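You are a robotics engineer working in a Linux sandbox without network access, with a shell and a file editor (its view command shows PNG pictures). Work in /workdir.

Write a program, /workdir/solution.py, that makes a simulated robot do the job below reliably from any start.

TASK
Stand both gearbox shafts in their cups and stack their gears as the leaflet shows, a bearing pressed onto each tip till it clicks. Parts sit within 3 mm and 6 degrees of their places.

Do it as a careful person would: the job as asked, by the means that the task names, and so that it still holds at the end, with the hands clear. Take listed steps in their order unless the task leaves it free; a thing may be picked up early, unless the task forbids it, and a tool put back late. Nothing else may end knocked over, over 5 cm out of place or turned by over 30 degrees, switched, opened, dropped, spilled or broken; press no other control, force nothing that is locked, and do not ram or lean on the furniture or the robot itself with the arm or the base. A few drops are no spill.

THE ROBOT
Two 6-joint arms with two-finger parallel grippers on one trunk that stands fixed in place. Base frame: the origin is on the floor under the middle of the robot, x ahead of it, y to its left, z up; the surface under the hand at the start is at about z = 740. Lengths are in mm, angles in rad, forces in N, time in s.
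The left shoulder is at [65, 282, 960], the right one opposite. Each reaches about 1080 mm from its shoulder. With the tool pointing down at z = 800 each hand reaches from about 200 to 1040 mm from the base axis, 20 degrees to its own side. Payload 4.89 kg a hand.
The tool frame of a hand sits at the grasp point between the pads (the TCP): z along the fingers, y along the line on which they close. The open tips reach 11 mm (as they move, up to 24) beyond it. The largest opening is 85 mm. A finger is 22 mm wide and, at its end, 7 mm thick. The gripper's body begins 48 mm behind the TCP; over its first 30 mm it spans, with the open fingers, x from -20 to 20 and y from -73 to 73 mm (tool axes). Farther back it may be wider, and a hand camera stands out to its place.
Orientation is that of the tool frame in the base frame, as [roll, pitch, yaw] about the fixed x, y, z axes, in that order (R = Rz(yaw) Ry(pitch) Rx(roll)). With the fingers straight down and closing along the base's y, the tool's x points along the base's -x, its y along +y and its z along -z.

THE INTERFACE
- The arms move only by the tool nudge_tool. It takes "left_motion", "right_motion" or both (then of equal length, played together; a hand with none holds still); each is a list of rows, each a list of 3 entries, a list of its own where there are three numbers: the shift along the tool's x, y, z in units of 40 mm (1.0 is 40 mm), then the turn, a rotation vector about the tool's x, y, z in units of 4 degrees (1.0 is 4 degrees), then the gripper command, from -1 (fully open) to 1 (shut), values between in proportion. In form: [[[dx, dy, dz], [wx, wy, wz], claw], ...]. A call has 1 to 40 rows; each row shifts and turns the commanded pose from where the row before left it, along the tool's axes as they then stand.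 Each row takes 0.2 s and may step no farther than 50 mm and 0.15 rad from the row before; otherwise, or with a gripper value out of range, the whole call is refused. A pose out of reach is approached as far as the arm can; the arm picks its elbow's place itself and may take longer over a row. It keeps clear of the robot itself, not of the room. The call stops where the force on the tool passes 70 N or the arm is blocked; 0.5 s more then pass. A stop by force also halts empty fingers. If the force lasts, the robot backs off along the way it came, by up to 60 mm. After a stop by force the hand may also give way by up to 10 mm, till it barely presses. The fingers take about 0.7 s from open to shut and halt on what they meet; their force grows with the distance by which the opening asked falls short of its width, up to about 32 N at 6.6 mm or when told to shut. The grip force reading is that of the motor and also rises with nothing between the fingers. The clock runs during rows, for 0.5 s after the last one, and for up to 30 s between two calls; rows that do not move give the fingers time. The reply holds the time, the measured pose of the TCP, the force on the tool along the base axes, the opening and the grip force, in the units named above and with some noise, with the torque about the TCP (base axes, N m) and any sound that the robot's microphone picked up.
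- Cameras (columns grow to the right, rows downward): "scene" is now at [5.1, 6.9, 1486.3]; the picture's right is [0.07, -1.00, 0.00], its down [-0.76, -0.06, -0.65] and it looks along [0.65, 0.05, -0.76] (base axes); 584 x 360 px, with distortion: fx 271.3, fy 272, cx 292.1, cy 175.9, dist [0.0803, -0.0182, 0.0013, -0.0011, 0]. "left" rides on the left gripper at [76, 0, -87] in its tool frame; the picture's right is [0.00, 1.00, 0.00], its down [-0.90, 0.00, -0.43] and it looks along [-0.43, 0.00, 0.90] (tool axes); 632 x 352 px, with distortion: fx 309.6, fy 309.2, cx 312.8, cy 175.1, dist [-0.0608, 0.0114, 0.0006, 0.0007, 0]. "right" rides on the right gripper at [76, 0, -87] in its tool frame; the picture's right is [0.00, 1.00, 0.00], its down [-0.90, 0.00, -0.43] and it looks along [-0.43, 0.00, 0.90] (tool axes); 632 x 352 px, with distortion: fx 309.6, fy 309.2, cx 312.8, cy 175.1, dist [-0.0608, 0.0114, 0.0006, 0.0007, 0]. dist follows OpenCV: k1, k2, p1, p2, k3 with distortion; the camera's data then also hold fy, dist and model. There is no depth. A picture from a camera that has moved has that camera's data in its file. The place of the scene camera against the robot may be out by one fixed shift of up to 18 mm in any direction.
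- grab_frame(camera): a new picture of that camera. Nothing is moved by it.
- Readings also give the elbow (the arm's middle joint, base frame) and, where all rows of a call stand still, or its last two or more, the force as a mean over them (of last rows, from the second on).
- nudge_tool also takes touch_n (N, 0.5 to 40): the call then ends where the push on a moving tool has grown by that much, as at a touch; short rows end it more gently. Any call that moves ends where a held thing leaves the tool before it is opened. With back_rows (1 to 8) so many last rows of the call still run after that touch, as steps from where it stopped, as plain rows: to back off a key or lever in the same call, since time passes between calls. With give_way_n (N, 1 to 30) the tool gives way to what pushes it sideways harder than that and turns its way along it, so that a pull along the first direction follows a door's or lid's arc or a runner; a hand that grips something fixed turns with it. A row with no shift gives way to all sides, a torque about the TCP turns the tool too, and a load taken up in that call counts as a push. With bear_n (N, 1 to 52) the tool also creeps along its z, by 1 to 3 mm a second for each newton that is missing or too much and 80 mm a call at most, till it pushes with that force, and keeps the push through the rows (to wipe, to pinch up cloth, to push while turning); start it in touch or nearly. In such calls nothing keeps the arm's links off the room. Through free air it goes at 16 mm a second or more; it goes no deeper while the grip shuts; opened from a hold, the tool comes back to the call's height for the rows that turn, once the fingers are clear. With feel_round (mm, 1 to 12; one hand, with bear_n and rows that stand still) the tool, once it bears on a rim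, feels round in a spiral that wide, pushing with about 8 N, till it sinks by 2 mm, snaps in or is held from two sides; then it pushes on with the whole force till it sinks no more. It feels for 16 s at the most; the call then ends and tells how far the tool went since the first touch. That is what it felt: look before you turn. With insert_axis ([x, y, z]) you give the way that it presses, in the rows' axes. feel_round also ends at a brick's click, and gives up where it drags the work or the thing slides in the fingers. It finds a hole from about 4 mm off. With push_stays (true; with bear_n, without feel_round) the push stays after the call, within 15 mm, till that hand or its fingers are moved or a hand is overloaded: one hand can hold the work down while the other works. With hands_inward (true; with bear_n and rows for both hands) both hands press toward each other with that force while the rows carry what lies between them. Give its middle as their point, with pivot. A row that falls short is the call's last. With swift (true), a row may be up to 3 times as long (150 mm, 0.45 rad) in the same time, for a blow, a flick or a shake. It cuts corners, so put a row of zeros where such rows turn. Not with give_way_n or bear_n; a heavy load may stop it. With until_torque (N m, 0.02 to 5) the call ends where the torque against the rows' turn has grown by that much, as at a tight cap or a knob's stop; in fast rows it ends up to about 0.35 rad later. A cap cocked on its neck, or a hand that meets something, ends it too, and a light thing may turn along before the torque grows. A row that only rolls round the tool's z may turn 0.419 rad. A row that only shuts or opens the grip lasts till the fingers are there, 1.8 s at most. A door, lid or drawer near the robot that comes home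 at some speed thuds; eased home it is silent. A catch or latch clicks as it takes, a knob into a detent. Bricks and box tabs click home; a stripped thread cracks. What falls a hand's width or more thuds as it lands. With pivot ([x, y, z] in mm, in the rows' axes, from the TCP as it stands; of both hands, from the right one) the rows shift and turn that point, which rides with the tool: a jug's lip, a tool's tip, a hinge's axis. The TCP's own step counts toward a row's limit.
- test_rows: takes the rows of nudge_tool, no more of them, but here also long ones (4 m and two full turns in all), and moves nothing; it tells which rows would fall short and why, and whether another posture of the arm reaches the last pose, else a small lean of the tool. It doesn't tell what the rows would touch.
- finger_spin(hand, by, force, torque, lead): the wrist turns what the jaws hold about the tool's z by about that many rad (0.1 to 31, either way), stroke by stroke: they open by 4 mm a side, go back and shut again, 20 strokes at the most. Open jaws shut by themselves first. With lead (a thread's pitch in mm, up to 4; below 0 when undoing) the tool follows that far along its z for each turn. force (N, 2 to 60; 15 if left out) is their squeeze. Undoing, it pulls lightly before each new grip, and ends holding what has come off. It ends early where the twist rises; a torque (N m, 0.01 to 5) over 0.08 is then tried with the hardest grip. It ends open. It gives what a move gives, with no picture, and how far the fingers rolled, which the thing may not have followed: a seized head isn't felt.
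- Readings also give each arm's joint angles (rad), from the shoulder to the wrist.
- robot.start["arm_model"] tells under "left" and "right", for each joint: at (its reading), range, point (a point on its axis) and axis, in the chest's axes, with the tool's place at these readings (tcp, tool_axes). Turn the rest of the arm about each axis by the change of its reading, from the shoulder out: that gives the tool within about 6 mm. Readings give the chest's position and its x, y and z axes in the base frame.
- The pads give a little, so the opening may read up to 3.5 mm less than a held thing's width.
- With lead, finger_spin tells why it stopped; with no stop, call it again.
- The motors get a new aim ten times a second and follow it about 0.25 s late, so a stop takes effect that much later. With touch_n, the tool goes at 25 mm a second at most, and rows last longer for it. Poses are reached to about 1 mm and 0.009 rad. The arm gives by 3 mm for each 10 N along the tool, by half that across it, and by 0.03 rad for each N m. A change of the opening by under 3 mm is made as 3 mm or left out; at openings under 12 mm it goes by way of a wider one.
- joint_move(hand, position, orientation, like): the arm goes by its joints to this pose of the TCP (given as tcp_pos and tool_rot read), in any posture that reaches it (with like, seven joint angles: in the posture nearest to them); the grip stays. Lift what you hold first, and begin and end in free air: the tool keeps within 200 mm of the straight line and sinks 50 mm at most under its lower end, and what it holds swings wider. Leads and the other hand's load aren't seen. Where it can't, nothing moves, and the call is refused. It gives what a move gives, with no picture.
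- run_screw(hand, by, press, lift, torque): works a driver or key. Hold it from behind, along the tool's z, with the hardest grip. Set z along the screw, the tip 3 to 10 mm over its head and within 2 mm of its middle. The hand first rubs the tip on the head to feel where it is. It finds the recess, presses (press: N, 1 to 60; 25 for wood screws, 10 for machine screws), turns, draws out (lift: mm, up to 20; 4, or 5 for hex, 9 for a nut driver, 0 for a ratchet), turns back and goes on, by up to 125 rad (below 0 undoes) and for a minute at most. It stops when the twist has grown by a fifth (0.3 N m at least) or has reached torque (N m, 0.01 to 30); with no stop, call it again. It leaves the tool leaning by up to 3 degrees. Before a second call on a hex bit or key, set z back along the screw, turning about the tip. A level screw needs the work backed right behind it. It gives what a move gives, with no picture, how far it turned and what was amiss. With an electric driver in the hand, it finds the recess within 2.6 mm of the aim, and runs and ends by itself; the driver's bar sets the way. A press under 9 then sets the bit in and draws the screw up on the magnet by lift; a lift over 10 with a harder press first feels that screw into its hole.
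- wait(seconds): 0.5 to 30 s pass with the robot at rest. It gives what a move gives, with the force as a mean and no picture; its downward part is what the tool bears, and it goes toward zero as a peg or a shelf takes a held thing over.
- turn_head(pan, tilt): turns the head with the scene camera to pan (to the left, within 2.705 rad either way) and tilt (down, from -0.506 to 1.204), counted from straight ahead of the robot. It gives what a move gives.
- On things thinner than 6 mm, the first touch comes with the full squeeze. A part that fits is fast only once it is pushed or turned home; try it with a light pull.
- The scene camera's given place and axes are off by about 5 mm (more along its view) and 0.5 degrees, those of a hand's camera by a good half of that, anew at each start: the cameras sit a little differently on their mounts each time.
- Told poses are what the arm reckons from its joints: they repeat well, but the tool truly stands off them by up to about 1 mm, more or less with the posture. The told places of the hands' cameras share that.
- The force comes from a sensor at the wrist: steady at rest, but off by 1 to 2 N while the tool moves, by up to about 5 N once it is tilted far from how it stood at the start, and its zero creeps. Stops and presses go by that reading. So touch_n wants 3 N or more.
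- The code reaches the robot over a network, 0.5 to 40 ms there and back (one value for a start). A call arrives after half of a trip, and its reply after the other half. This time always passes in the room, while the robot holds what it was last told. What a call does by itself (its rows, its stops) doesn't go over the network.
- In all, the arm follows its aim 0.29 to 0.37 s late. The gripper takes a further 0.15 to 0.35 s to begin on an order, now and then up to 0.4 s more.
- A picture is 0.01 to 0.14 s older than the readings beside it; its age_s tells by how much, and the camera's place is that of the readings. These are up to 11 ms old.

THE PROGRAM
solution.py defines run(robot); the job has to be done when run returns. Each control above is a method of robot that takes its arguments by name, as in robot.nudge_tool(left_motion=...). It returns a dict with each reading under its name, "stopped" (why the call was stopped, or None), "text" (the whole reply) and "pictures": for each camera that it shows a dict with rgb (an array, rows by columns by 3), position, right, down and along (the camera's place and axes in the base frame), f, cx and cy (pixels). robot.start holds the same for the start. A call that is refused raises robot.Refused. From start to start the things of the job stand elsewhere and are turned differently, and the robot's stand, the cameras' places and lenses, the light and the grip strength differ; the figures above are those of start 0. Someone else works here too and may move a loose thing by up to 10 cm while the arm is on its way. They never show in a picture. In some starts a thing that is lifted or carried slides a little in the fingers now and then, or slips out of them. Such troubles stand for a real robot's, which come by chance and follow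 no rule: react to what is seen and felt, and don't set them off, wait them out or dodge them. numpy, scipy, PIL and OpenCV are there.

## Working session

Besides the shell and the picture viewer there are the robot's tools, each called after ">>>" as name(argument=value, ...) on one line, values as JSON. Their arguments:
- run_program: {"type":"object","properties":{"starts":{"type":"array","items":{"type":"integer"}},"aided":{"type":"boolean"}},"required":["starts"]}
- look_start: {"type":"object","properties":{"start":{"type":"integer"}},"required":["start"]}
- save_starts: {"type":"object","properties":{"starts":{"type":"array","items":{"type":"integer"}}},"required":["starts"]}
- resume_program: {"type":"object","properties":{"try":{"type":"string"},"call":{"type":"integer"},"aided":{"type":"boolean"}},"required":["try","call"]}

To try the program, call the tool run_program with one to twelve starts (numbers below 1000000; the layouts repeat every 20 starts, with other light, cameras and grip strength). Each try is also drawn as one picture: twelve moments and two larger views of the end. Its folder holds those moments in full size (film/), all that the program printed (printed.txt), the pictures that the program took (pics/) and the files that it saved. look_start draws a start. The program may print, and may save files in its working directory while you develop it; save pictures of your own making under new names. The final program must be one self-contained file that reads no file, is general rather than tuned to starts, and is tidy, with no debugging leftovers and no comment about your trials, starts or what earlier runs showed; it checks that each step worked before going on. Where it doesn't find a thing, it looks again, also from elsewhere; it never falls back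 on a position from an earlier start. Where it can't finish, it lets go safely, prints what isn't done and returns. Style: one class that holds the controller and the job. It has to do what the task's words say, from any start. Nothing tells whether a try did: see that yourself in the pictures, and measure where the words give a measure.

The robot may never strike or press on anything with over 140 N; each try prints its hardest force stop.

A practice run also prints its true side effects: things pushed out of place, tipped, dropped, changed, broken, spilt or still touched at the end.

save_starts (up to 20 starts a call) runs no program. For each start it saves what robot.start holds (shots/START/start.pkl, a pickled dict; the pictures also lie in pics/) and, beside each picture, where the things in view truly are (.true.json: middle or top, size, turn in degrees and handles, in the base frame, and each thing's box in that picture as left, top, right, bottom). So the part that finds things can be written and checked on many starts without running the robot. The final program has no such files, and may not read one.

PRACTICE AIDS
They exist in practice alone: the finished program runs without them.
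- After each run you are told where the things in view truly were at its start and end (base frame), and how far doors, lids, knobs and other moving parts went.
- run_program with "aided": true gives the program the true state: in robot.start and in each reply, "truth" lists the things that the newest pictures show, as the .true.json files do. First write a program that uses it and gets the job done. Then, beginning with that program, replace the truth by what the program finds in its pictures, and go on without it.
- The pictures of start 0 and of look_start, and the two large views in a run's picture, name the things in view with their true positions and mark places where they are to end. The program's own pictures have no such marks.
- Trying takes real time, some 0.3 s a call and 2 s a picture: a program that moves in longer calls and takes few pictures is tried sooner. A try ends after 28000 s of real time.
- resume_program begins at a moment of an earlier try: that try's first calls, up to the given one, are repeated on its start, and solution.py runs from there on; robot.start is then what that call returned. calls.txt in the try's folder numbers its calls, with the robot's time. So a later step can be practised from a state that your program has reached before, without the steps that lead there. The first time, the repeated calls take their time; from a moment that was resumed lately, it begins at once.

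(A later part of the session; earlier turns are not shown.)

```bash
cd /workdir && cat p2.py | head -520
```

```text
# ---------------------------------------------------------------------------------- the job

# Rows and columns of the places from which the hands search the table, in the board's frame.
SWEEPS = (((-225, -65, 95), (120, 360)), ((-290, -145, 15, 160), (20, 240, 480)))
TILTS = ((0,), (0, 12, 24, 36, 48), (62, 76, 90))
SURE, LIKELY = 0.36, 0.19       # scores of a ring's fit
PINCH = WASHER.width - 1        # the opening that holds a washer lightly


class GearboxJob:
    """The two arms' controller and the assembly that they carry out."""

    def __init__(self, robot):
        self.robot = robot
        self.reply = robot.start
        self.offset = {hand: np.zeros(3) for hand in SIDES}
        self.aim = {hand: self.tool(hand) for hand in SIDES}
        self.opening = {hand: WIDE_OPEN for hand in SIDES}
        self.mount = {hand: pose((76, 0, -87), turn(z=90) @ turn(x=-25.5)) for hand in SIDES}
        self.steel = {hand: 0 for hand in SIDES}
        self.pivots = {hand: np.array(robot.start['arm_model'][hand]['point'][0][:2]) for hand in SIDES}
        self.stand = self.board = pose((0, 0, 740 - TABLE))
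        self.fixtures = []      # obstacles that belong to the table and the board
        self.loose = []         # parts seen lying about
        self.built = []         # parts in place, with their poses in the stand's frame
        self.failed = []        # tool poses at which a grasp came to nothing
        self.load = None        # the part in a hand, with its pose in the tool frame
        self.clicked = False    # whether the part being fitted has been heard to click

    # ------------------------------------------------------------------------------ moving

    def tool(self, hand):
        axes = Rotation.from_euler('xyz', self.reply[hand + '_tool_rot']).as_matrix()
        return pose(self.reply[hand + '_tcp_pos'] + self.offset[hand], axes)

    def width(self, hand):
        return self.reply[hand + '_grip_width']

    def height(self, over_cups):
        return self.stand[2, 3] + over_cups

    def play(self, hand, steps, **options):
        """Play steps, each a pose relative to the one before. Tells whether none was stopped."""
        claw = 1 - 2 * self.opening[hand] / WIDE_OPEN
        rows = [[(step[:3, 3] / 40).tolist(),
                 (np.degrees(Rotation.from_matrix(step[:3, :3]).as_rotvec()) / 4).tolist(), claw] for step in steps]
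        for first in range(0, len(rows), 40):
            self.reply = self.robot.nudge_tool(**{hand + '_motion': rows[first:first + 40]}, **options)
            self.clicked |= any(word in str(self.reply.get('heard')) for word in ('snap', 'click'))
            if self.reply['stopped']:
                return False
        return True

    def note_aim(self, hand, goal):
        """Rows go on from the commanded pose, which is within the motors' resolution of the tool."""
        tool = self.tool(hand)
        twist = np.degrees(Rotation.from_matrix(goal[:3, :3] @ tool[:3, :3].T).as_rotvec())
        self.aim[hand] = pose(tool[:3, 3] + np.clip(goal[:3, 3] - tool[:3, 3], -0.55, 0.55),
                              turn(*np.clip(twist, -0.3, 0.3)) @ tool[:3, :3])

    def move(self, hand, goal, step=40, **options):
        """Go straight to a pose. Tells whether the hand got there."""
        start, end = (np.r_[where[:3, 3], lean(-where[:3, 2]), heading(where[:3, :3] @ DOWN)]
                      for where in (self.aim[hand], goal))
        way = end - start
        count = int(max(norm(way[:3]) / step, (norm(way[3:6]) + abs(way[6])) / 7)) + 1
        path = [pose(at[:3], turn(*at[3:6]) @ pointing(at[6])) for at in np.linspace(start, end, count + 1)]
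        unhindered = self.play(hand, [inv(a) @ b for a, b in zip(path, path[1:] + path[-1:])], **options)
        self.note_aim(hand, goal)
        return unhindered and norm(apply(self.tool(hand), -60 * UP) - apply(goal, -60 * UP)) < 4

    def shift(self, hand, by, step=40, **options):
        return self.move(hand, pose(by) @ self.aim[hand], step, **options)

    def feel(self, hand, goal, force=4):
        """Go gently toward a pose till something stays in the way. Gives the distance that is left."""
        left = np.inf
        for _ in range(4):
            arrived = self.move(hand, goal, 3, touch_n=force)
            left, before = norm(self.tool(hand)[:3, 3] - goal[:3, 3]), left
            if arrived or before - left < 0.7 or not self.keeps_load():
                break
        return left

    def grip(self, hand, opening):
        self.opening[hand] = min(opening, WIDE_OPEN)
        self.play(hand, [np.eye(4)])

    def clear_height(self):
        """The TCP's height at which the hand and its load pass over the standing shafts."""
        askew = self.load and max(self.load.pose[2, 2], self.aim[self.load.hand][2, 2]) > -0.93
        return self.height(TIP + (95 if askew else 38))

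    def leeway(self, hand):
        """How far below the clear height the hand may stay. Wide open fingers are shorter."""
        return 16 if self.opening[hand] == WIDE_OPEN else 3

    def rise(self, hand):
        for _ in range(2):
            missing = self.clear_height() - self.aim[hand][2, 3]
            if missing > self.leeway(hand):
                self.shift(hand, missing * UP, 25)

    def park(self, hand):
        home = pose((450, 500 * SIDES[hand], self.height(230)), DOWN)
        if norm(self.aim[hand] - home) > 10:
            self.rise(hand)
            self.move(hand, home)

    def travel(self, hand, goal, opening=WIDE_OPEN):
        """Go up, across and down to a pose, with the other arm out of the way. Empty fingers take the opening."""
        self.park('left' if hand == 'right' else 'right')
        self.rise(hand)
        if not self.load:
            self.opening[hand] = opening
        drop = self.clear_height() - goal[2, 3]
        if drop < self.leeway(hand):
            return self.keeps_load() and self.move(hand, goal)
        return self.keeps_load() and self.move(hand, pose(drop * UP) @ goal) and self.move(hand, goal, 25)

    def holds(self, hand, kind):
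        return abs(self.width(hand) - kind.width) < 2 and self.width(hand) > self.opening[hand] + 0.4

    def keeps_load(self):
        """False once the part that was picked up is no longer between the fingers."""
        return self.load is None or self.holds(self.load.hand, self.load.kind)

    # ------------------------------------------------------------------------------ looking

    def look(self, hand):
        picture = self.robot.grab_frame(camera=hand)['pictures'][hand]
        tool = self.tool(hand)
        fingers = [apply(tool, list(itertools.product(*box.T))) for box in finger_boxes(self.width(hand))]
        return make_view(picture, tool @ self.mount[hand], self.steel[hand], fingers)

    def look_from(self, hand, place, yaw=0, extra=0):
        outward = place[:2] - self.pivots[hand]
        place = self.pivots[hand] + unit(outward) * np.clip(norm(outward), *ARM_RANGE)
        self.travel(hand, pose((*place, self.clear_height() + extra), pointing(yaw)))
        return self.look(hand)

    def overviews(self):
        """Wide pictures: the head's first, then the hands' from all over the table."""
        for hand in SIDES:
            self.park(hand)
        picture = self.robot.grab_frame(camera='scene')['pictures']['scene']
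        yield make_view(picture, pose(picture['position'], np.c_[picture['right'], picture['down'], picture['along']]))
        for y, x in itertools.product((0, 300, -300), (650, 450, 800)):
            yield self.look_from(hand_for((x, y)), (x, y), extra=120)

    def find_stand(self, hand):
        for overview in self.overviews():
            for guess in cup_pairs(overview, self.height(0)):
                view = self.look_from(hand, guess[:3, 3])
                stand = best_of(fit_stand(view, where) for where in cup_pairs(view, self.height(0)))
                if stand and stand.score > 0.3:
                    self.stand = pose((*stand.pose[:2, 3], self.height(0)), turn(z=heading(stand.pose[:3, :3])))
                    return
        raise RuntimeError('the gear stand was not found')

    def calibrate(self, hand):
        """Find how the hand's camera sits by viewing the stand from all sides. Gives the stand's pose."""
        marks = np.array([(x, y, z) for x, z in ((-55, PLATE), (0, 0), (55, PLATE)) for y in (-70, 70)])
        sightings = []
        for x, y, yaw in ((0, 60, 0), (0, 0, 60), (0, 0, 125), (0, -60, 0), (0, 0, -125), (0, 0, -60), (40, 0, 0)):
            view = self.look_from(hand, self.stand[:2, 3] + (x, y), yaw, extra=-44 if yaw else -14)
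            stand = best_of(fit_stand(view, where) for where in [self.stand] + cup_pairs(view, self.height(0))[:1])
            if stand.score > 0.3:
                sightings.append((view, self.tool(hand), project(view, apply(stand.pose, marks))))
                self.steel[hand] = steel_tint(view, stand.pose)
        if len(sightings) < 5:
            raise RuntimeError('the %s camera did not show the stand clearly' % hand)

        def adjusted(by):
            return (self.mount[hand] @ pose(by[:3], turn(*by[3:6])),
                    self.stand @ pose((*by[6:8], 0), turn(z=by[8])))

        def misses(by):
            mount, where = adjusted(by)
            return np.ravel([project(SimpleNamespace(camera=tool @ mount, lens=view.lens), apply(where, marks)) - pixels
                             for view, tool, pixels in sightings])

        mount, where = adjusted(least_squares(misses, np.zeros(9), loss='soft_l1').x)
        mouth = apply(where, CUPS[BLUE if hand == 'left' else YELLOW])
        felt = self.touch(hand, mouth + 20 * UP, 40, 26)
        if felt is None:
            raise RuntimeError('no cup was felt where it was seen')
        self.mount[hand] = pose((mouth[2] - felt) * UP) @ mount
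        return pose((felt - mouth[2]) * UP) @ where

    def set_up(self):
        """Find the stand, make both hands agree on where it is, and take stock of the parts."""
        self.find_stand('left')
        self.stand = self.calibrate('left')
        self.offset['right'] = self.stand[:3, 3] - self.calibrate('right')[:3, 3]
        self.aim['right'] = pose(self.offset['right']) @ self.aim['right']
        self.board = self.stand
        self.fixtures = [block(self.board @ pose(top), half_x, half_y, 0) for top, half_x, half_y in FURNITURE]
        self.survey(*SWEEPS[0])
        for thing in self.loose:
            if thing.kind is WASHER:
                self.fixtures.append(block(pose(middle(thing)), 0, 0, 10))
            elif thing.kind in SHAFTS:
                self.fixtures += [block(pose(apply(thing.pose, z * UP) + 3 * UP), 0, 0, 14) for z in (16, 111)]

    def survey(self, rows, columns):
        """Take stock of the loose parts afresh."""
        views = []
        for hand in ('right', 'left'):
            for number, y in enumerate(columns):
                views += [self.look_from(hand, apply(self.board, (x, SIDES[hand] * y, 0)))
                          for x in rows[::(-1) ** number]]
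        self.loose = []
        self.notice(views, TILTS, LIKELY)

    def placed(self):
        return [SimpleNamespace(kind=part.kind, pose=self.stand @ part.pose) for part in self.built]

    def unexplained(self, spot):
        """Whether no known thing accounts for a spot. A bore may show on top of another part's rim."""
        cups = [SimpleNamespace(kind=kind, pose=self.stand @ pose(at)) for kind, at in STAND.pieces]
        free = uncovered(spot.view, hulls(cups + self.placed()) + hulls(self.loose, 24 if spot.bore else np.inf))
        return sample(free, project(spot.view, spot.place)[None, None])[0, 0] > 0.5

    def on_leaflet(self, place):
        x, y, _ = apply(inv(self.board), place)
        return x > 188 and abs(y) < x + 120

    def missing(self, kinds):
        to_do = [kind for kind, _ in LEAFLET[len(self.built):]]
        return [kind for kind in kinds if to_do.count(kind) > sum(thing.kind is kind for thing in self.loose)]

    def notice(self, views, tilt_sets=TILTS[:2], least=SURE):
        """Add the parts that the views show to the loose ones, the plainest first."""
        if self.missing(SHAFTS):
            self.notice_shafts(views)
        spots = sorted((spot for view in views for spot in ring_spots(view, self.height(BOARD_TOP + 8))
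                        if not self.on_leaflet(spot.place)), key=lambda spot: -spot.strength)
        doubtful = []
        for tilts in tilt_sets:
            tried = []
            for spot in spots:
                if (self.missing(RINGS) and spot.bore == (0 in tilts) and self.unexplained(spot)
                        and all(norm(spot.place - old) > 6 for old in tried)):
                    tried.append(spot.place)
                    doubtful += self.adopt(self.recognise(views, spot, tilts), SURE if spot.bore else np.inf)
            if any(tilts):
                doubtful = self.adopt(doubtful, (SURE + least) / 2)
        self.adopt(doubtful, least)

    def recognise(self, views, spot, tilts):
        """The rings that may explain a spot."""
        views = [spot.view] + [view for view in nearest_views(views, spot.place) if view is not spot.view][:2]
        colours, blocks = ring_colours(spot.view, spot.place), self.obstacles()
        fits = [fit_ring(views, kind, spot, blocks, tilts)
                for kind in (self.missing(RINGS) if any(tilts) else RINGS) if kind.colour in colours]
        return [thing for thing in fits if looks_right(views, thing)]

    def adopt(self, fits, least):
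        """Add those fits to the loose parts that are good enough and have a place of their own. Gives the rest."""
        rest = []
        for thing in sorted(fits, key=lambda thing: -thing.score):
            wanted = self.missing([thing.kind]) or thing.kind in RINGS and thing.score > SURE
            if wanted and thing.score > least and all(norm(middle(thing) - middle(old)) > 12 for old in self.loose):
                self.loose.append(thing)
            else:
                rest.append(thing)
        return rest

    def notice_shafts(self, views):
        spots = [spot for view in views for spot in shaft_spots(view, self.height(BOARD_TOP + 12))]
        fits = []
        for _, where in sorted(spots, key=lambda spot: -spot[0]):
            centre = apply(where, PINION_SHAFT.height / 2 * UP)
            near = nearest_views(views, centre)
            if near and len(fits) < 30 and sum(norm(centre - middle(old)) < 30 for old in fits) < 6:
                fits += [fit_shaft(near, kind, where, 1e-3) for kind in SHAFTS]
        self.adopt([best_of(rival for rival in fits if norm(middle(rival) - middle(one)) < 22) for one in fits], 0.15)

    def choose(self, kind, cup):
        """Of the loose parts of a kind, one on the cup's side, and of those the most hemmed in."""
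        def order(thing):
            room = min((norm(middle(other) - middle(thing)) - other.kind.width / 2
                        for other in self.loose if other is not thing), default=0)
            return apply(inv(self.stand), middle(thing)) @ CUPS[cup] < 0, room

        return min((thing for thing in self.loose if thing.kind is kind), key=order, default=None)

    def forget(self, thing):
        self.loose = [other for other in self.loose if other is not thing]

    def look_about(self, place):
        """Three views of a place: one from either side and a slanting one."""
        hand = hand_for(place)
        return [self.look_from(hand, place + (x, y * SIDES[hand], 0), extra=-14)
                for x, y in ((40, -60), (-45, 0), (40, 60))]

    def inspect_ring(self, thing):
        views = self.look_about(middle(thing))
        seen = refit_ring([without(view, self.placed()) for view in views], thing)
        confirmed = seen.lenient_score > max(LIKELY, 0.5 * thing.score) and looks_right(views, seen)
        return seen if confirmed else None, views

    def inspect_shaft(self, thing):
        """View a lying shaft twice from right above and once from the side."""
        hand, yaw = hand_for(middle(thing)), azimuth(thing.pose[:3, 2])
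        yaw -= 180 * np.sign(yaw) * (abs(yaw) > 135)
        views = [self.look_from(hand, middle(thing) + turn(z=yaw) @ aside, yaw, -14)
                 for aside in ((25, 70 * np.sign(yaw), 0), (50, 0, 0), (0, 0, 0))]
        seen = best_of(fit_shaft(views, kind, thing.pose @ pose(along * UP), 1e-3)
                       for kind in SHAFTS for along in (0, -13, 13))
        return seen if seen.kind is thing.kind and seen.score > 0.25 else None, views

    def locate(self, kind, cup):
        """Look closely at a part of a kind, searching for it if need be."""
        sweeps = list(SWEEPS)
        for _ in range(8):
            thing = self.choose(kind, cup)
            if thing:
                self.forget(thing)
                seen, views = self.inspect_shaft(thing) if kind in SHAFTS else self.inspect_ring(thing)
                if seen:
                    self.loose.append(seen)
                    return seen
                self.notice(views)
            elif sweeps:
                self.survey(*sweeps.pop(0))
        raise RuntimeError('no %s was found' % kind.name)

    # ------------------------------------------------------------------------------ picking

    def touch(self, hand, start, depth, opening, axes=DOWN):
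        """Lower the fingertips from a place. Gives the height at which they meet something, or None."""
        tips = np.array([-11 * np.sign(round(axes[2, 0], 1)), 0, reach(opening)])
        above = pose(start, axes) @ pose(-tips)
        if self.travel(hand, above, opening) and self.feel(hand, pose(-depth * UP) @ above) > 1.2:
            return apply(self.tool(hand), tips)[2]
        return None

    def obstacles(self, apart_from=None):
        things = [thing for thing in self.loose + self.placed() if thing is not apart_from]
        stand = [block(self.stand @ pose(PLATE * UP), 55, 100, 0)]
        stand += [block(self.stand @ pose(at), 0, 0, 19) for at in CUPS]
        return np.array(self.fixtures + stand + [one for thing in things for one in blocks_of(thing)])

    def gauge_shaft(self, thing, grasp):
        """Correct the height and the slope of a lying shaft by touching its splines in two places."""
        spine = [apply(thing.pose, along * UP) for along in (56, 97)]
        for place in spine:
            felt = self.touch(grasp.hand, place + 24 * UP, 28, 0, grasp.tool[:3, :3])
            if felt is None:
                return
            place[2] = felt - SPLINE_RADIUS
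        thing.pose = pose(spine[0], turn(*lean(unit(spine[1] - spine[0])))) @ pose(-56 * UP)

    def last_look(self, hand, thing):
        """The part as it lies between the open fingers, or None if it is not there any more."""
        view = without(self.look(hand), self.placed())
        if thing.kind in SHAFTS:
            seen = fit_shaft([view], thing.kind, thing.pose)
        else:
            seen = fit([view], thing.kind, [thing.pose], lattice((3, 3, 0), 0.75), (3, 3, 0, 0, 0, 5))
        return seen if seen.lenient_score > 0.17 and norm(middle(seen) - middle(thing)) < 3.5 else None

    def close_on(self, hand, thing):
        """Shut the fingers. A washer flat on the ground is pinched lightly, since a hard squeeze ejects it."""
        bite = reach(thing.kind.width) - apply(inv(self.tool(hand)), middle(thing))[2]
        grounded = thing.kind is WASHER and bite < 2.5 and self.feel(hand, pose(-6 * UP) @ self.aim[hand]) > 1
        self.grip(hand, PINCH if grounded else 0)

    def pick(self, thing):
        """Take a part and lift it a little. Tells whether the fingers got hold of it."""
        blocks = self.obstacles(thing)
        if thing.kind in SHAFTS:
            self.gauge_shaft(thing, plan_grasp(thing, blocks, self.pivots, self.failed))
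        grasp = plan_grasp(thing, blocks, self.pivots, self.failed)
        hand, across = grasp.hand, grasp.tool[:3, 1]
        back = unit(UP - across[2] * across)
        above = pose(30 * back) @ grasp.tool
        if grasp.room < 0 and self.travel(hand, pose(120 * UP) @ above, grasp.opening):
            arrived = self.feel(hand, above) < 4
        else:
            arrived = self.travel(hand, above, grasp.opening)
        seen = arrived and self.feel(hand, grasp.tool) < 2.5 and self.last_look(hand, thing)
        if seen:
            aside = (middle(seen) - self.tool(hand)[:3, 3]) @ across
            if abs(aside) > 0.8:
                self.shift(hand, aside * across)
            self.close_on(hand, seen)
        if not (seen and self.holds(hand, thing.kind)):
            self.failed.append(grasp.tool)
            self.grip(hand, grasp.opening)
            self.shift(hand, 30 * back, 10)
            return False
        self.forget(thing)
        self.load = SimpleNamespace(kind=thing.kind, hand=hand, pose=centred(seen, self.tool(hand)))
        away = self.way_out(seen)
        if away.any():
            self.feel(hand, pose(away + 0.6 * UP) @ self.aim[hand], 6)
        self.feel(hand, pose(16 * UP) @ self.aim[hand], 12)
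        return True

    def way_out(self, thing):
        """The level shift that takes a part out from under the washers which overhang it."""
        shift = np.zeros(3)
        for other in self.loose:
            away = middle(thing) - middle(other)
            if other.kind is WASHER and away[2] < -3:
                shift[:2] += unit(away[:2]) * max(3 + (thing.kind.width + WASHER.width) / 2 - norm(away[:2]), 0)
        return shift

    def release(self):
        """Open the fingers, whether or not the load is still between them, and draw back."""
        hand, width = self.load.hand, self.load.kind.width
        self.load = None
        self.grip(hand, width + 9)
        self.shift(hand, 12 * UP, 6)

    def lay_down(self):
        """Set the load on the freest spot of the table before the board, ready for a better grip."""
        hand, blocks = self.load.hand, self.obstacles()[1:]
        spots = apply(self.board, [(-220, SIDES[hand] * y, TABLE) for y in range(60, 301, 40)])
        spot = spots[gaps(spots, blocks)[0].min(1).round(-1).argmax()]
        if self.travel(hand, laid_at(self.load, spot + 50 * UP)):
            self.feel(hand, laid_at(self.load, spot - 2 * UP))
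        if self.keeps_load():
            self.loose.append(self.carried())

    # ------------------------------------------------------------------------------ fitting parts

    def on_axis(self, cup, height):
        return apply(self.stand, CUPS[cup] + height * UP)

    def carried(self):
        """The load with its pose in the base frame."""
        return SimpleNamespace(kind=self.load.kind, pose=self.tool(self.load.hand) @ self.load.pose, score=0)

    def load_height(self):
        return self.carried().pose[2, 3] - self.height(0)

    def seat(self, kind, cup):
        """The height at which the lower face of the next part comes to rest."""
        if kind in SHAFTS:
            return CUP_FLOOR
        if kind is BEARING:
            return SHOULDER
        below = [part for part in self.built if part.cup == cup and part.kind is not BUSH][-1]
        return below.pose[2, 3] + (below.kind.steps[1][2] if below.kind in SHAFTS else below.kind.height)

    def follow_load(self, view):
        """See how the load sits between the fingers."""
        load, tool = self.load, self.tool(self.load.hand)
        where = tool @ load.pose
        if load.kind in SHAFTS:
            seen = fit([view], load.kind, [where], lattice((8,), 0.5) * where[:3, 2], (0, 0, 3, 0, 0, 0), where[:3, :3])
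        else:
            axes = tool[:3, :3]
            seen = fit([view], load.kind, [where], lattice((1, 0, 0), 0.5) @ axes.T, (1, 0.3, 0, 0, 0, 5), axes)
            centre = pose(middle(seen), axes)
            guesses = [centre @ pose(axes=turn(y=pitch)) @ inv(centre) @ where for pitch in (0, -8, 8, -16, 16)]
            slid = fit([view], load.kind, guesses, lattice((7, 0, 7), 0.7) @ axes.T, (3, 0.3, 3, 0, 8, 5), axes)
            shifted = norm(project(view, middle(slid)) - project(view, apply(tool, middle(load)))) > 6
            tipped = slid.pose[:3, 2] @ where[:3, 2] < 0.995
            if (shifted or tipped) and slid.score > 1.3 * seen.score:
                seen = slid
        if seen.score > (0.08 if load.kind in SHAFTS else 0.17):
            load.pose = inv(tool) @ seen.pose
        elif self.opening[load.hand]:
            self.grip(load.hand, 0)     # a light pinch reads almost the same with nothing in it

    def follow_stand(self, view):
        """See where the stand is now. Tells whether it is about where it was."""
        view = without(view, self.placed() + [self.carried()])
        stand = fit([view], STAND, [self.stand], lattice((6, 6, 0), 1), (5, 5, 2, 0, 0, 5))
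        if stand.score > 0.22:
            self.stand = pose((*stand.pose[:2, 3], self.height(0)), stand.pose[:3, :3])
        return stand.score > 0.22

    def over(self, cup, height, aside=(0, 0), spin=0):
        return held_over(self.load, self.on_axis(cup, height) + (*aside, 0), heading(self.stand[:3, :3]) + spin)

    def line_up(self, cup, height):
        """Bring the load over a cup and look at both. Tells whether the load is still held."""
        hand = self.load.hand
        for _ in range(3):
            self.travel(hand, self.over(cup, height))
            if not self.keeps_load():
                return False
            view = self.look(hand)
            self.follow_load(view)
            if self.follow_stand(view):
                return True
            self.find_stand(hand)
        raise RuntimeError('the gear stand was not seen under the part')

    def enter(self, cup, mouth, goal, needed, force):
        """Lower the load past a mouth by the needed depth, feeling for the way in. Gives the shift that worked."""
        hand = self.load.hand
        for aside in ((0, 0), (1.3, 0), (-1.3, 0), (0, 1.3), (0, -1.3), (2.6, 0), (-2.6, 0), (4, 0), (-4, 0)):
            self.move(hand, self.over(cup, mouth + 5, aside), 8)
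            if self.keeps_load():
                self.feel(hand, self.over(cup, goal, aside), force)
            if not self.keeps_load():
                break
            if self.load_height() < mouth - needed:
                return aside
            self.shift(hand, (mouth + 5 - self.load_height()) * UP, 8)
        return None

    def pass_shoulder(self, cup, goal, aside):
        """Turn and shift a ring that rests on the ends of the splines till it starts down them."""
        def peck(spin, nudge=(0, 0)):
            if self.keeps_load() and self.load_height() > max(goal + 1, SHOULDER - 4):
                self.shift(self.load.hand, (SHOULDER + 1 - self.load_height()) * UP, 4)
                self.move(self.load.hand, self.over(cup, SHOULDER + 1, np.add(aside, nudge), spin))
                self.feel(self.load.hand, self.over(cup, goal, np.add(aside, nudge), spin))
            return self.load_height(), spin

        _, deepest = min([(self.load_height(), 0)] + [peck(spin) for spin in (20, -20) if self.load.kind.keyed])
        for shift in ((1, 0), (-1, 0), (0, 1), (0, -1), (0, 0)):
```

```bash
cd /workdir && sed -n 520,640p p2.py; cat dbg.py
```

```text
        for shift in ((1, 0), (-1, 0), (0, 1), (0, -1), (0, 0)):
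            peck(deepest, shift)

    def deliver(self, cup):
        """Lower a shaft into its cup, or feed a ring down as far as the hand can go. Tells whether it went in."""
        kind = self.load.kind
        if abs(pitch_of(self.load)) > STEEPEST or not self.line_up(cup, 10 if kind in SHAFTS else TIP + 13):
            return False
        if kind in SHAFTS:
            return bool(self.enter(cup, 0, CUP_FLOOR + 1, needed=10, force=7))
        depth = self.load.pose[2, 3]
        goal = max(self.seat(kind, cup) + max(reach(kind.width) - depth - 0.5, 1), TIP - 44 - depth)
        aside = self.enter(cup, TIP, goal, needed=6, force=7 if kind is BEARING else 4)
        if aside:
            self.pass_shoulder(cup, goal, aside)
        return bool(aside)

    def excess(self, hand, kind, cup, yaw):
        """By how much the top of the stack is felt above where the new part's should be."""
        top = self.seat(kind, cup) + kind.height
        opening = 0 if kind in SHAFTS else 40 if kind is LARGE_DRILLED else 19.5
        palm_in_the_way = top < TIP - 64
        felt = self.touch(hand, self.on_axis(cup, TIP + 12), TIP + 17 - top, opening,
                          pointing(heading(self.stand[:3, :3]) + yaw, -30 * palm_in_the_way))
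        return -5 if felt is None else felt - self.height(top)

    def jog(self, hand, kind, cup, height, yaw, spin):
        """Take a ring that has caught on the shaft, turn it a little, lower it and let it go again."""
        tips = max(height - 12 if kind is WASHER else height + 2, self.seat(kind, cup), TIP - 68)
        place = self.on_axis(cup, tips + reach(kind.width))
        self.travel(hand, pose(place + 25 * UP, pointing(yaw)), kind.width + 9)
        self.feel(hand, pose(place, pointing(yaw)))
        self.grip(hand, 0)
        if self.holds(hand, kind):
            self.feel(hand, pose(4 * UP) @ self.aim[hand], 8)
            self.move(hand, pose(self.aim[hand][:3, 3], pointing(yaw + spin)))
            self.feel(hand, pose(-8 * UP) @ self.aim[hand])
        self.grip(hand, kind.width + 9)

    def centre_washer(self, hand, cup, yaw):
        """Sweep a top washer off the ends of the splines, from four sides, with the fingertips on the gear below."""
        for axes, side in itertools.product((pointing(yaw - 45), pointing(yaw + 45)), (1, -1)):
            self.touch(hand, self.on_axis(cup, SHOULDER + 7) + 2 * side * axes[:, 1], 15, WASHER.width + 3, axes)
            self.grip(hand, PINCH)
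            self.shift(hand, -2.3 * side * axes[:, 1])
            self.grip(hand, WASHER.width + 5)

    def settled(self, hand, kind, cup):
        """Feel whether the part is in its place, and help it down if it has caught on the way."""
        top_washer = kind is WASHER and self.seat(kind, cup) > SHOULDER - 8
        for yaw, spin in ((0, 22), (-60, 22), (60, -15), (-30, 30), (30, -22), (-75, 12), (75, -30), (0, 15)):
            excess = max(self.excess(hand, kind, cup, way) for way in ((-45, 45) if top_washer else (0,)))
            if excess < 1.5 or kind in SHAFTS:
                return abs(excess) < min(kind.height - 0.6, 3)
            if top_washer:
                self.centre_washer(hand, cup, yaw / 2)
            else:
                self.jog(hand, kind, cup, self.seat(kind, cup) + excess, yaw, spin)
        raise RuntimeError('the %s does not go down to its place' % kind.name)

    def press_bearing(self, hand, cup):
        for force in (30, 40):
            self.touch(hand, self.on_axis(cup, TIP + 4), 16, 17, pointing(heading(self.stand[:3, :3])))
            self.shift(hand, -25 * UP, 1.5, touch_n=force)
            self.rise(hand)
            if self.clicked:
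                return
        raise RuntimeError('the bearing did not click')

    def install(self, kind, cup):
        self.clicked = False
        for _ in range(15):
            if not self.pick(self.locate(kind, cup)):
                continue
            hand = self.load.hand
            if not self.deliver(cup) and self.keeps_load():
                self.lay_down()
            self.release()
            left_at = self.tool(hand)[:3, 3]
            if norm((left_at - self.on_axis(cup, 0))[:2]) < 25 and self.settled(hand, kind, cup):
                if kind is BEARING:
                    self.press_bearing(hand, cup)
                self.built.append(SimpleNamespace(kind=kind, cup=cup, pose=pose(CUPS[cup] + self.seat(kind, cup) * UP)))
                return
            self.notice(self.look_about(left_at))
        raise RuntimeError('the %s could not be put in place' % kind.name)

    def run(self):
        try:
            self.set_up()
            for kind, cup in LEAFLET:
                self.install(kind, cup)
            print('Both shafts are built and both bearings have clicked.')
        except (RuntimeError, self.robot.Refused) as trouble:
            print('Stopped: %s.' % trouble)
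            print('Not done: %s.' % ', '.join(kind.name for kind, _ in LEAFLET[len(self.built):]))
            if self.load:
                self.lay_down()
                self.release()
        for hand in SIDES:
            self.park(hand)


def run(robot):
    GearboxJob(robot).run()


# ======== development wrapper ========
import pickle, time, traceback
np.set_printoptions(precision=1, suppress=True, linewidth=200)
class Rec:
    def __init__(s, robot):
        s.r = robot; s.start = robot.start; s.Refused = robot.Refused; s.n = 0; s.np = 0; s.truth = robot.start.get('truth')
        s.f = open('rec.pkl', 'wb') if type(robot).__name__ != 'Fake' else None
        s.save('start', {}, robot.start)
    def save(s, name, k, r):
        r = dict(r); r['pictures'] = {c: {**p, 'rgb': cv2.imencode('.png', p['rgb'], [cv2.IMWRITE_PNG_COMPRESSION, 1])[1]} for c, p in (r.get('pictures') or {}).items()} if s.f else 0
        if s.f: pickle.dump((name, k, r), s.f); s.f.flush()
    def __getattr__(s, name):
        def call(**k):
            r = getattr(s.r, name)(**k); s.n += 1; s.save(name, k, r); s.truth = r.get('truth') or s.truth
            st = r.get('stopped') or ''
            if r.get('heard') or (st and 'changed by' not in st) or 'out of reach' in r.get('text', ''):
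                log('    !', r.get('heard'), st[:70], 'REACH' if 'out of reach' in r.get('text', '') else '', r.get('left_tcp_pos' if 'left_motion' in k else 'right_tcp_pos'))
            return r
        return call
G = SimpleNamespace()
def log(*a): print('[%d]' % G.rec.n, *a, file=G.out, flush=True)
def fmt(x):
    if isinstance(x, Kind): return x.name
    if isinstance(x, SimpleNamespace) and hasattr(x, 'kind'):
        t = min(G.rec.truth or [], key=lambda t: norm(middle(x) - t['centre']), default=None)
        e = ' err%s' % (middle(x) - t['centre']) + ('/%d' % t['tilt'] if t['tilt'] else '') if t and norm(middle(x) - t['centre']) < 15 else ''
        return '<%s %s lean%s s%.2f%s>' % (x.kind.name, middle(x), lean(x.pose[:3, 2])[:2], getattr(x, 'score', 0), e)
    if isinstance(x, SimpleNamespace) and hasattr(x, 'room'):
        return '<yaw %d lean%s open %.0f room %.1f cost %.1f z %.1f>' % (heading(x.tool[:3, :3] @ DOWN), lean(-x.tool[:3, 2])[:2], x.opening, x.room, x.cost, x.tool[2, 3])
    if isinstance(x, SimpleNamespace): return 'v'
    if isinstance(x, np.ndarray): return str(x[:3, 3]) if x.shape == (4, 4) else str(x) if x.size < 5 else '#'
    if isinstance(x, (list, tuple)): return '(' + ','.join(map(fmt, x)) + ')' if len(x) < 5 else '..'
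    if isinstance(x, float): return '%.1f' % x
    return str(x)
def traced(f, after=None, args=True):
    def g(*a, **k):
        t = time.process_time(); r = f(*a, **k); t = time.process_time() - t
        log(f.__name__, ' '.join(fmt(x) for x in a if not isinstance(x, GearboxJob)) if args else '', '->', fmt(r), after(a[0]) if after else '', '%.0fs' % t if t > 3 else '')
        return r
    return g
def held(j): return fmt(SimpleNamespace(kind=j.load.kind, pose=j.tool(j.load.hand) @ j.load.pose)) + ' in hand %s' % middle(j.load) if j.load else ''
J = GearboxJob
for n in ('excess', 'jog', 'enter', 'pass_shoulder', 'press_bearing', 'lay_down', 'deliver', 'survey', 'inspect_ring', 'inspect_shaft', 'touch'): setattr(J, n, traced(getattr(J, n)))
J.last_look = traced(J.last_look, args=False)
J.calibrate = traced(J.calibrate, lambda j: [m[:3, 3] for m in j.mount.values()])
J.find_stand = traced(J.find_stand, lambda j: j.stand[:3, 3])
J.follow_stand = traced(J.follow_stand, lambda j: j.stand[:3, 3])
J.follow_load = traced(J.follow_load, held)
J.gauge_shaft = traced(J.gauge_shaft)
J.pick = traced(J.pick, held, False)
J.notice = traced(J.notice, lambda j: 'missing %s' % [k.name for k in j.missing(RINGS + SHAFTS)] + ''.join('\n      ' + fmt(t) for t in j.loose))
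_feel = J.feel
def feel(j, hand, goal, force=4):
    r = _feel(j, hand, goal, force)
    if j.load and r > 1.5: log('      feel left %.1f h %.1f F' % (r, j.load_height()), j.reply[hand + '_wrist_force'], j.reply[hand + '_torque'], held(j))
    return r
J.feel = feel
plan_grasp = traced(plan_grasp, args=False)
_install = J.install
def save_state(j):
    if G.rec.f: pickle.dump({k: v for k, v in vars(j).items() if k not in ('robot', 'reply', 'loose', 'built')} | {k: [{**vars(t), 'kind': t.kind.name} for t in getattr(j, k)] for k in ('loose', 'built')}, open('state%d.pkl' % G.rec.n, 'wb'))
def install(j, kind, cup):
    log('=====', len(j.built), kind.name, 't', j.reply['t']); save_state(j); _install(j, kind, cup)
def finish():
    import resource; print('cpu %.0f rss %d' % (time.process_time(), resource.getrusage(0).ru_maxrss / 1e3))
J.install = install
def run(robot):
    G.rec = Rec(robot); G.out = open('log.txt', 'w') if G.rec.f else None
    GearboxJob(G.rec).run()
    finish()
```

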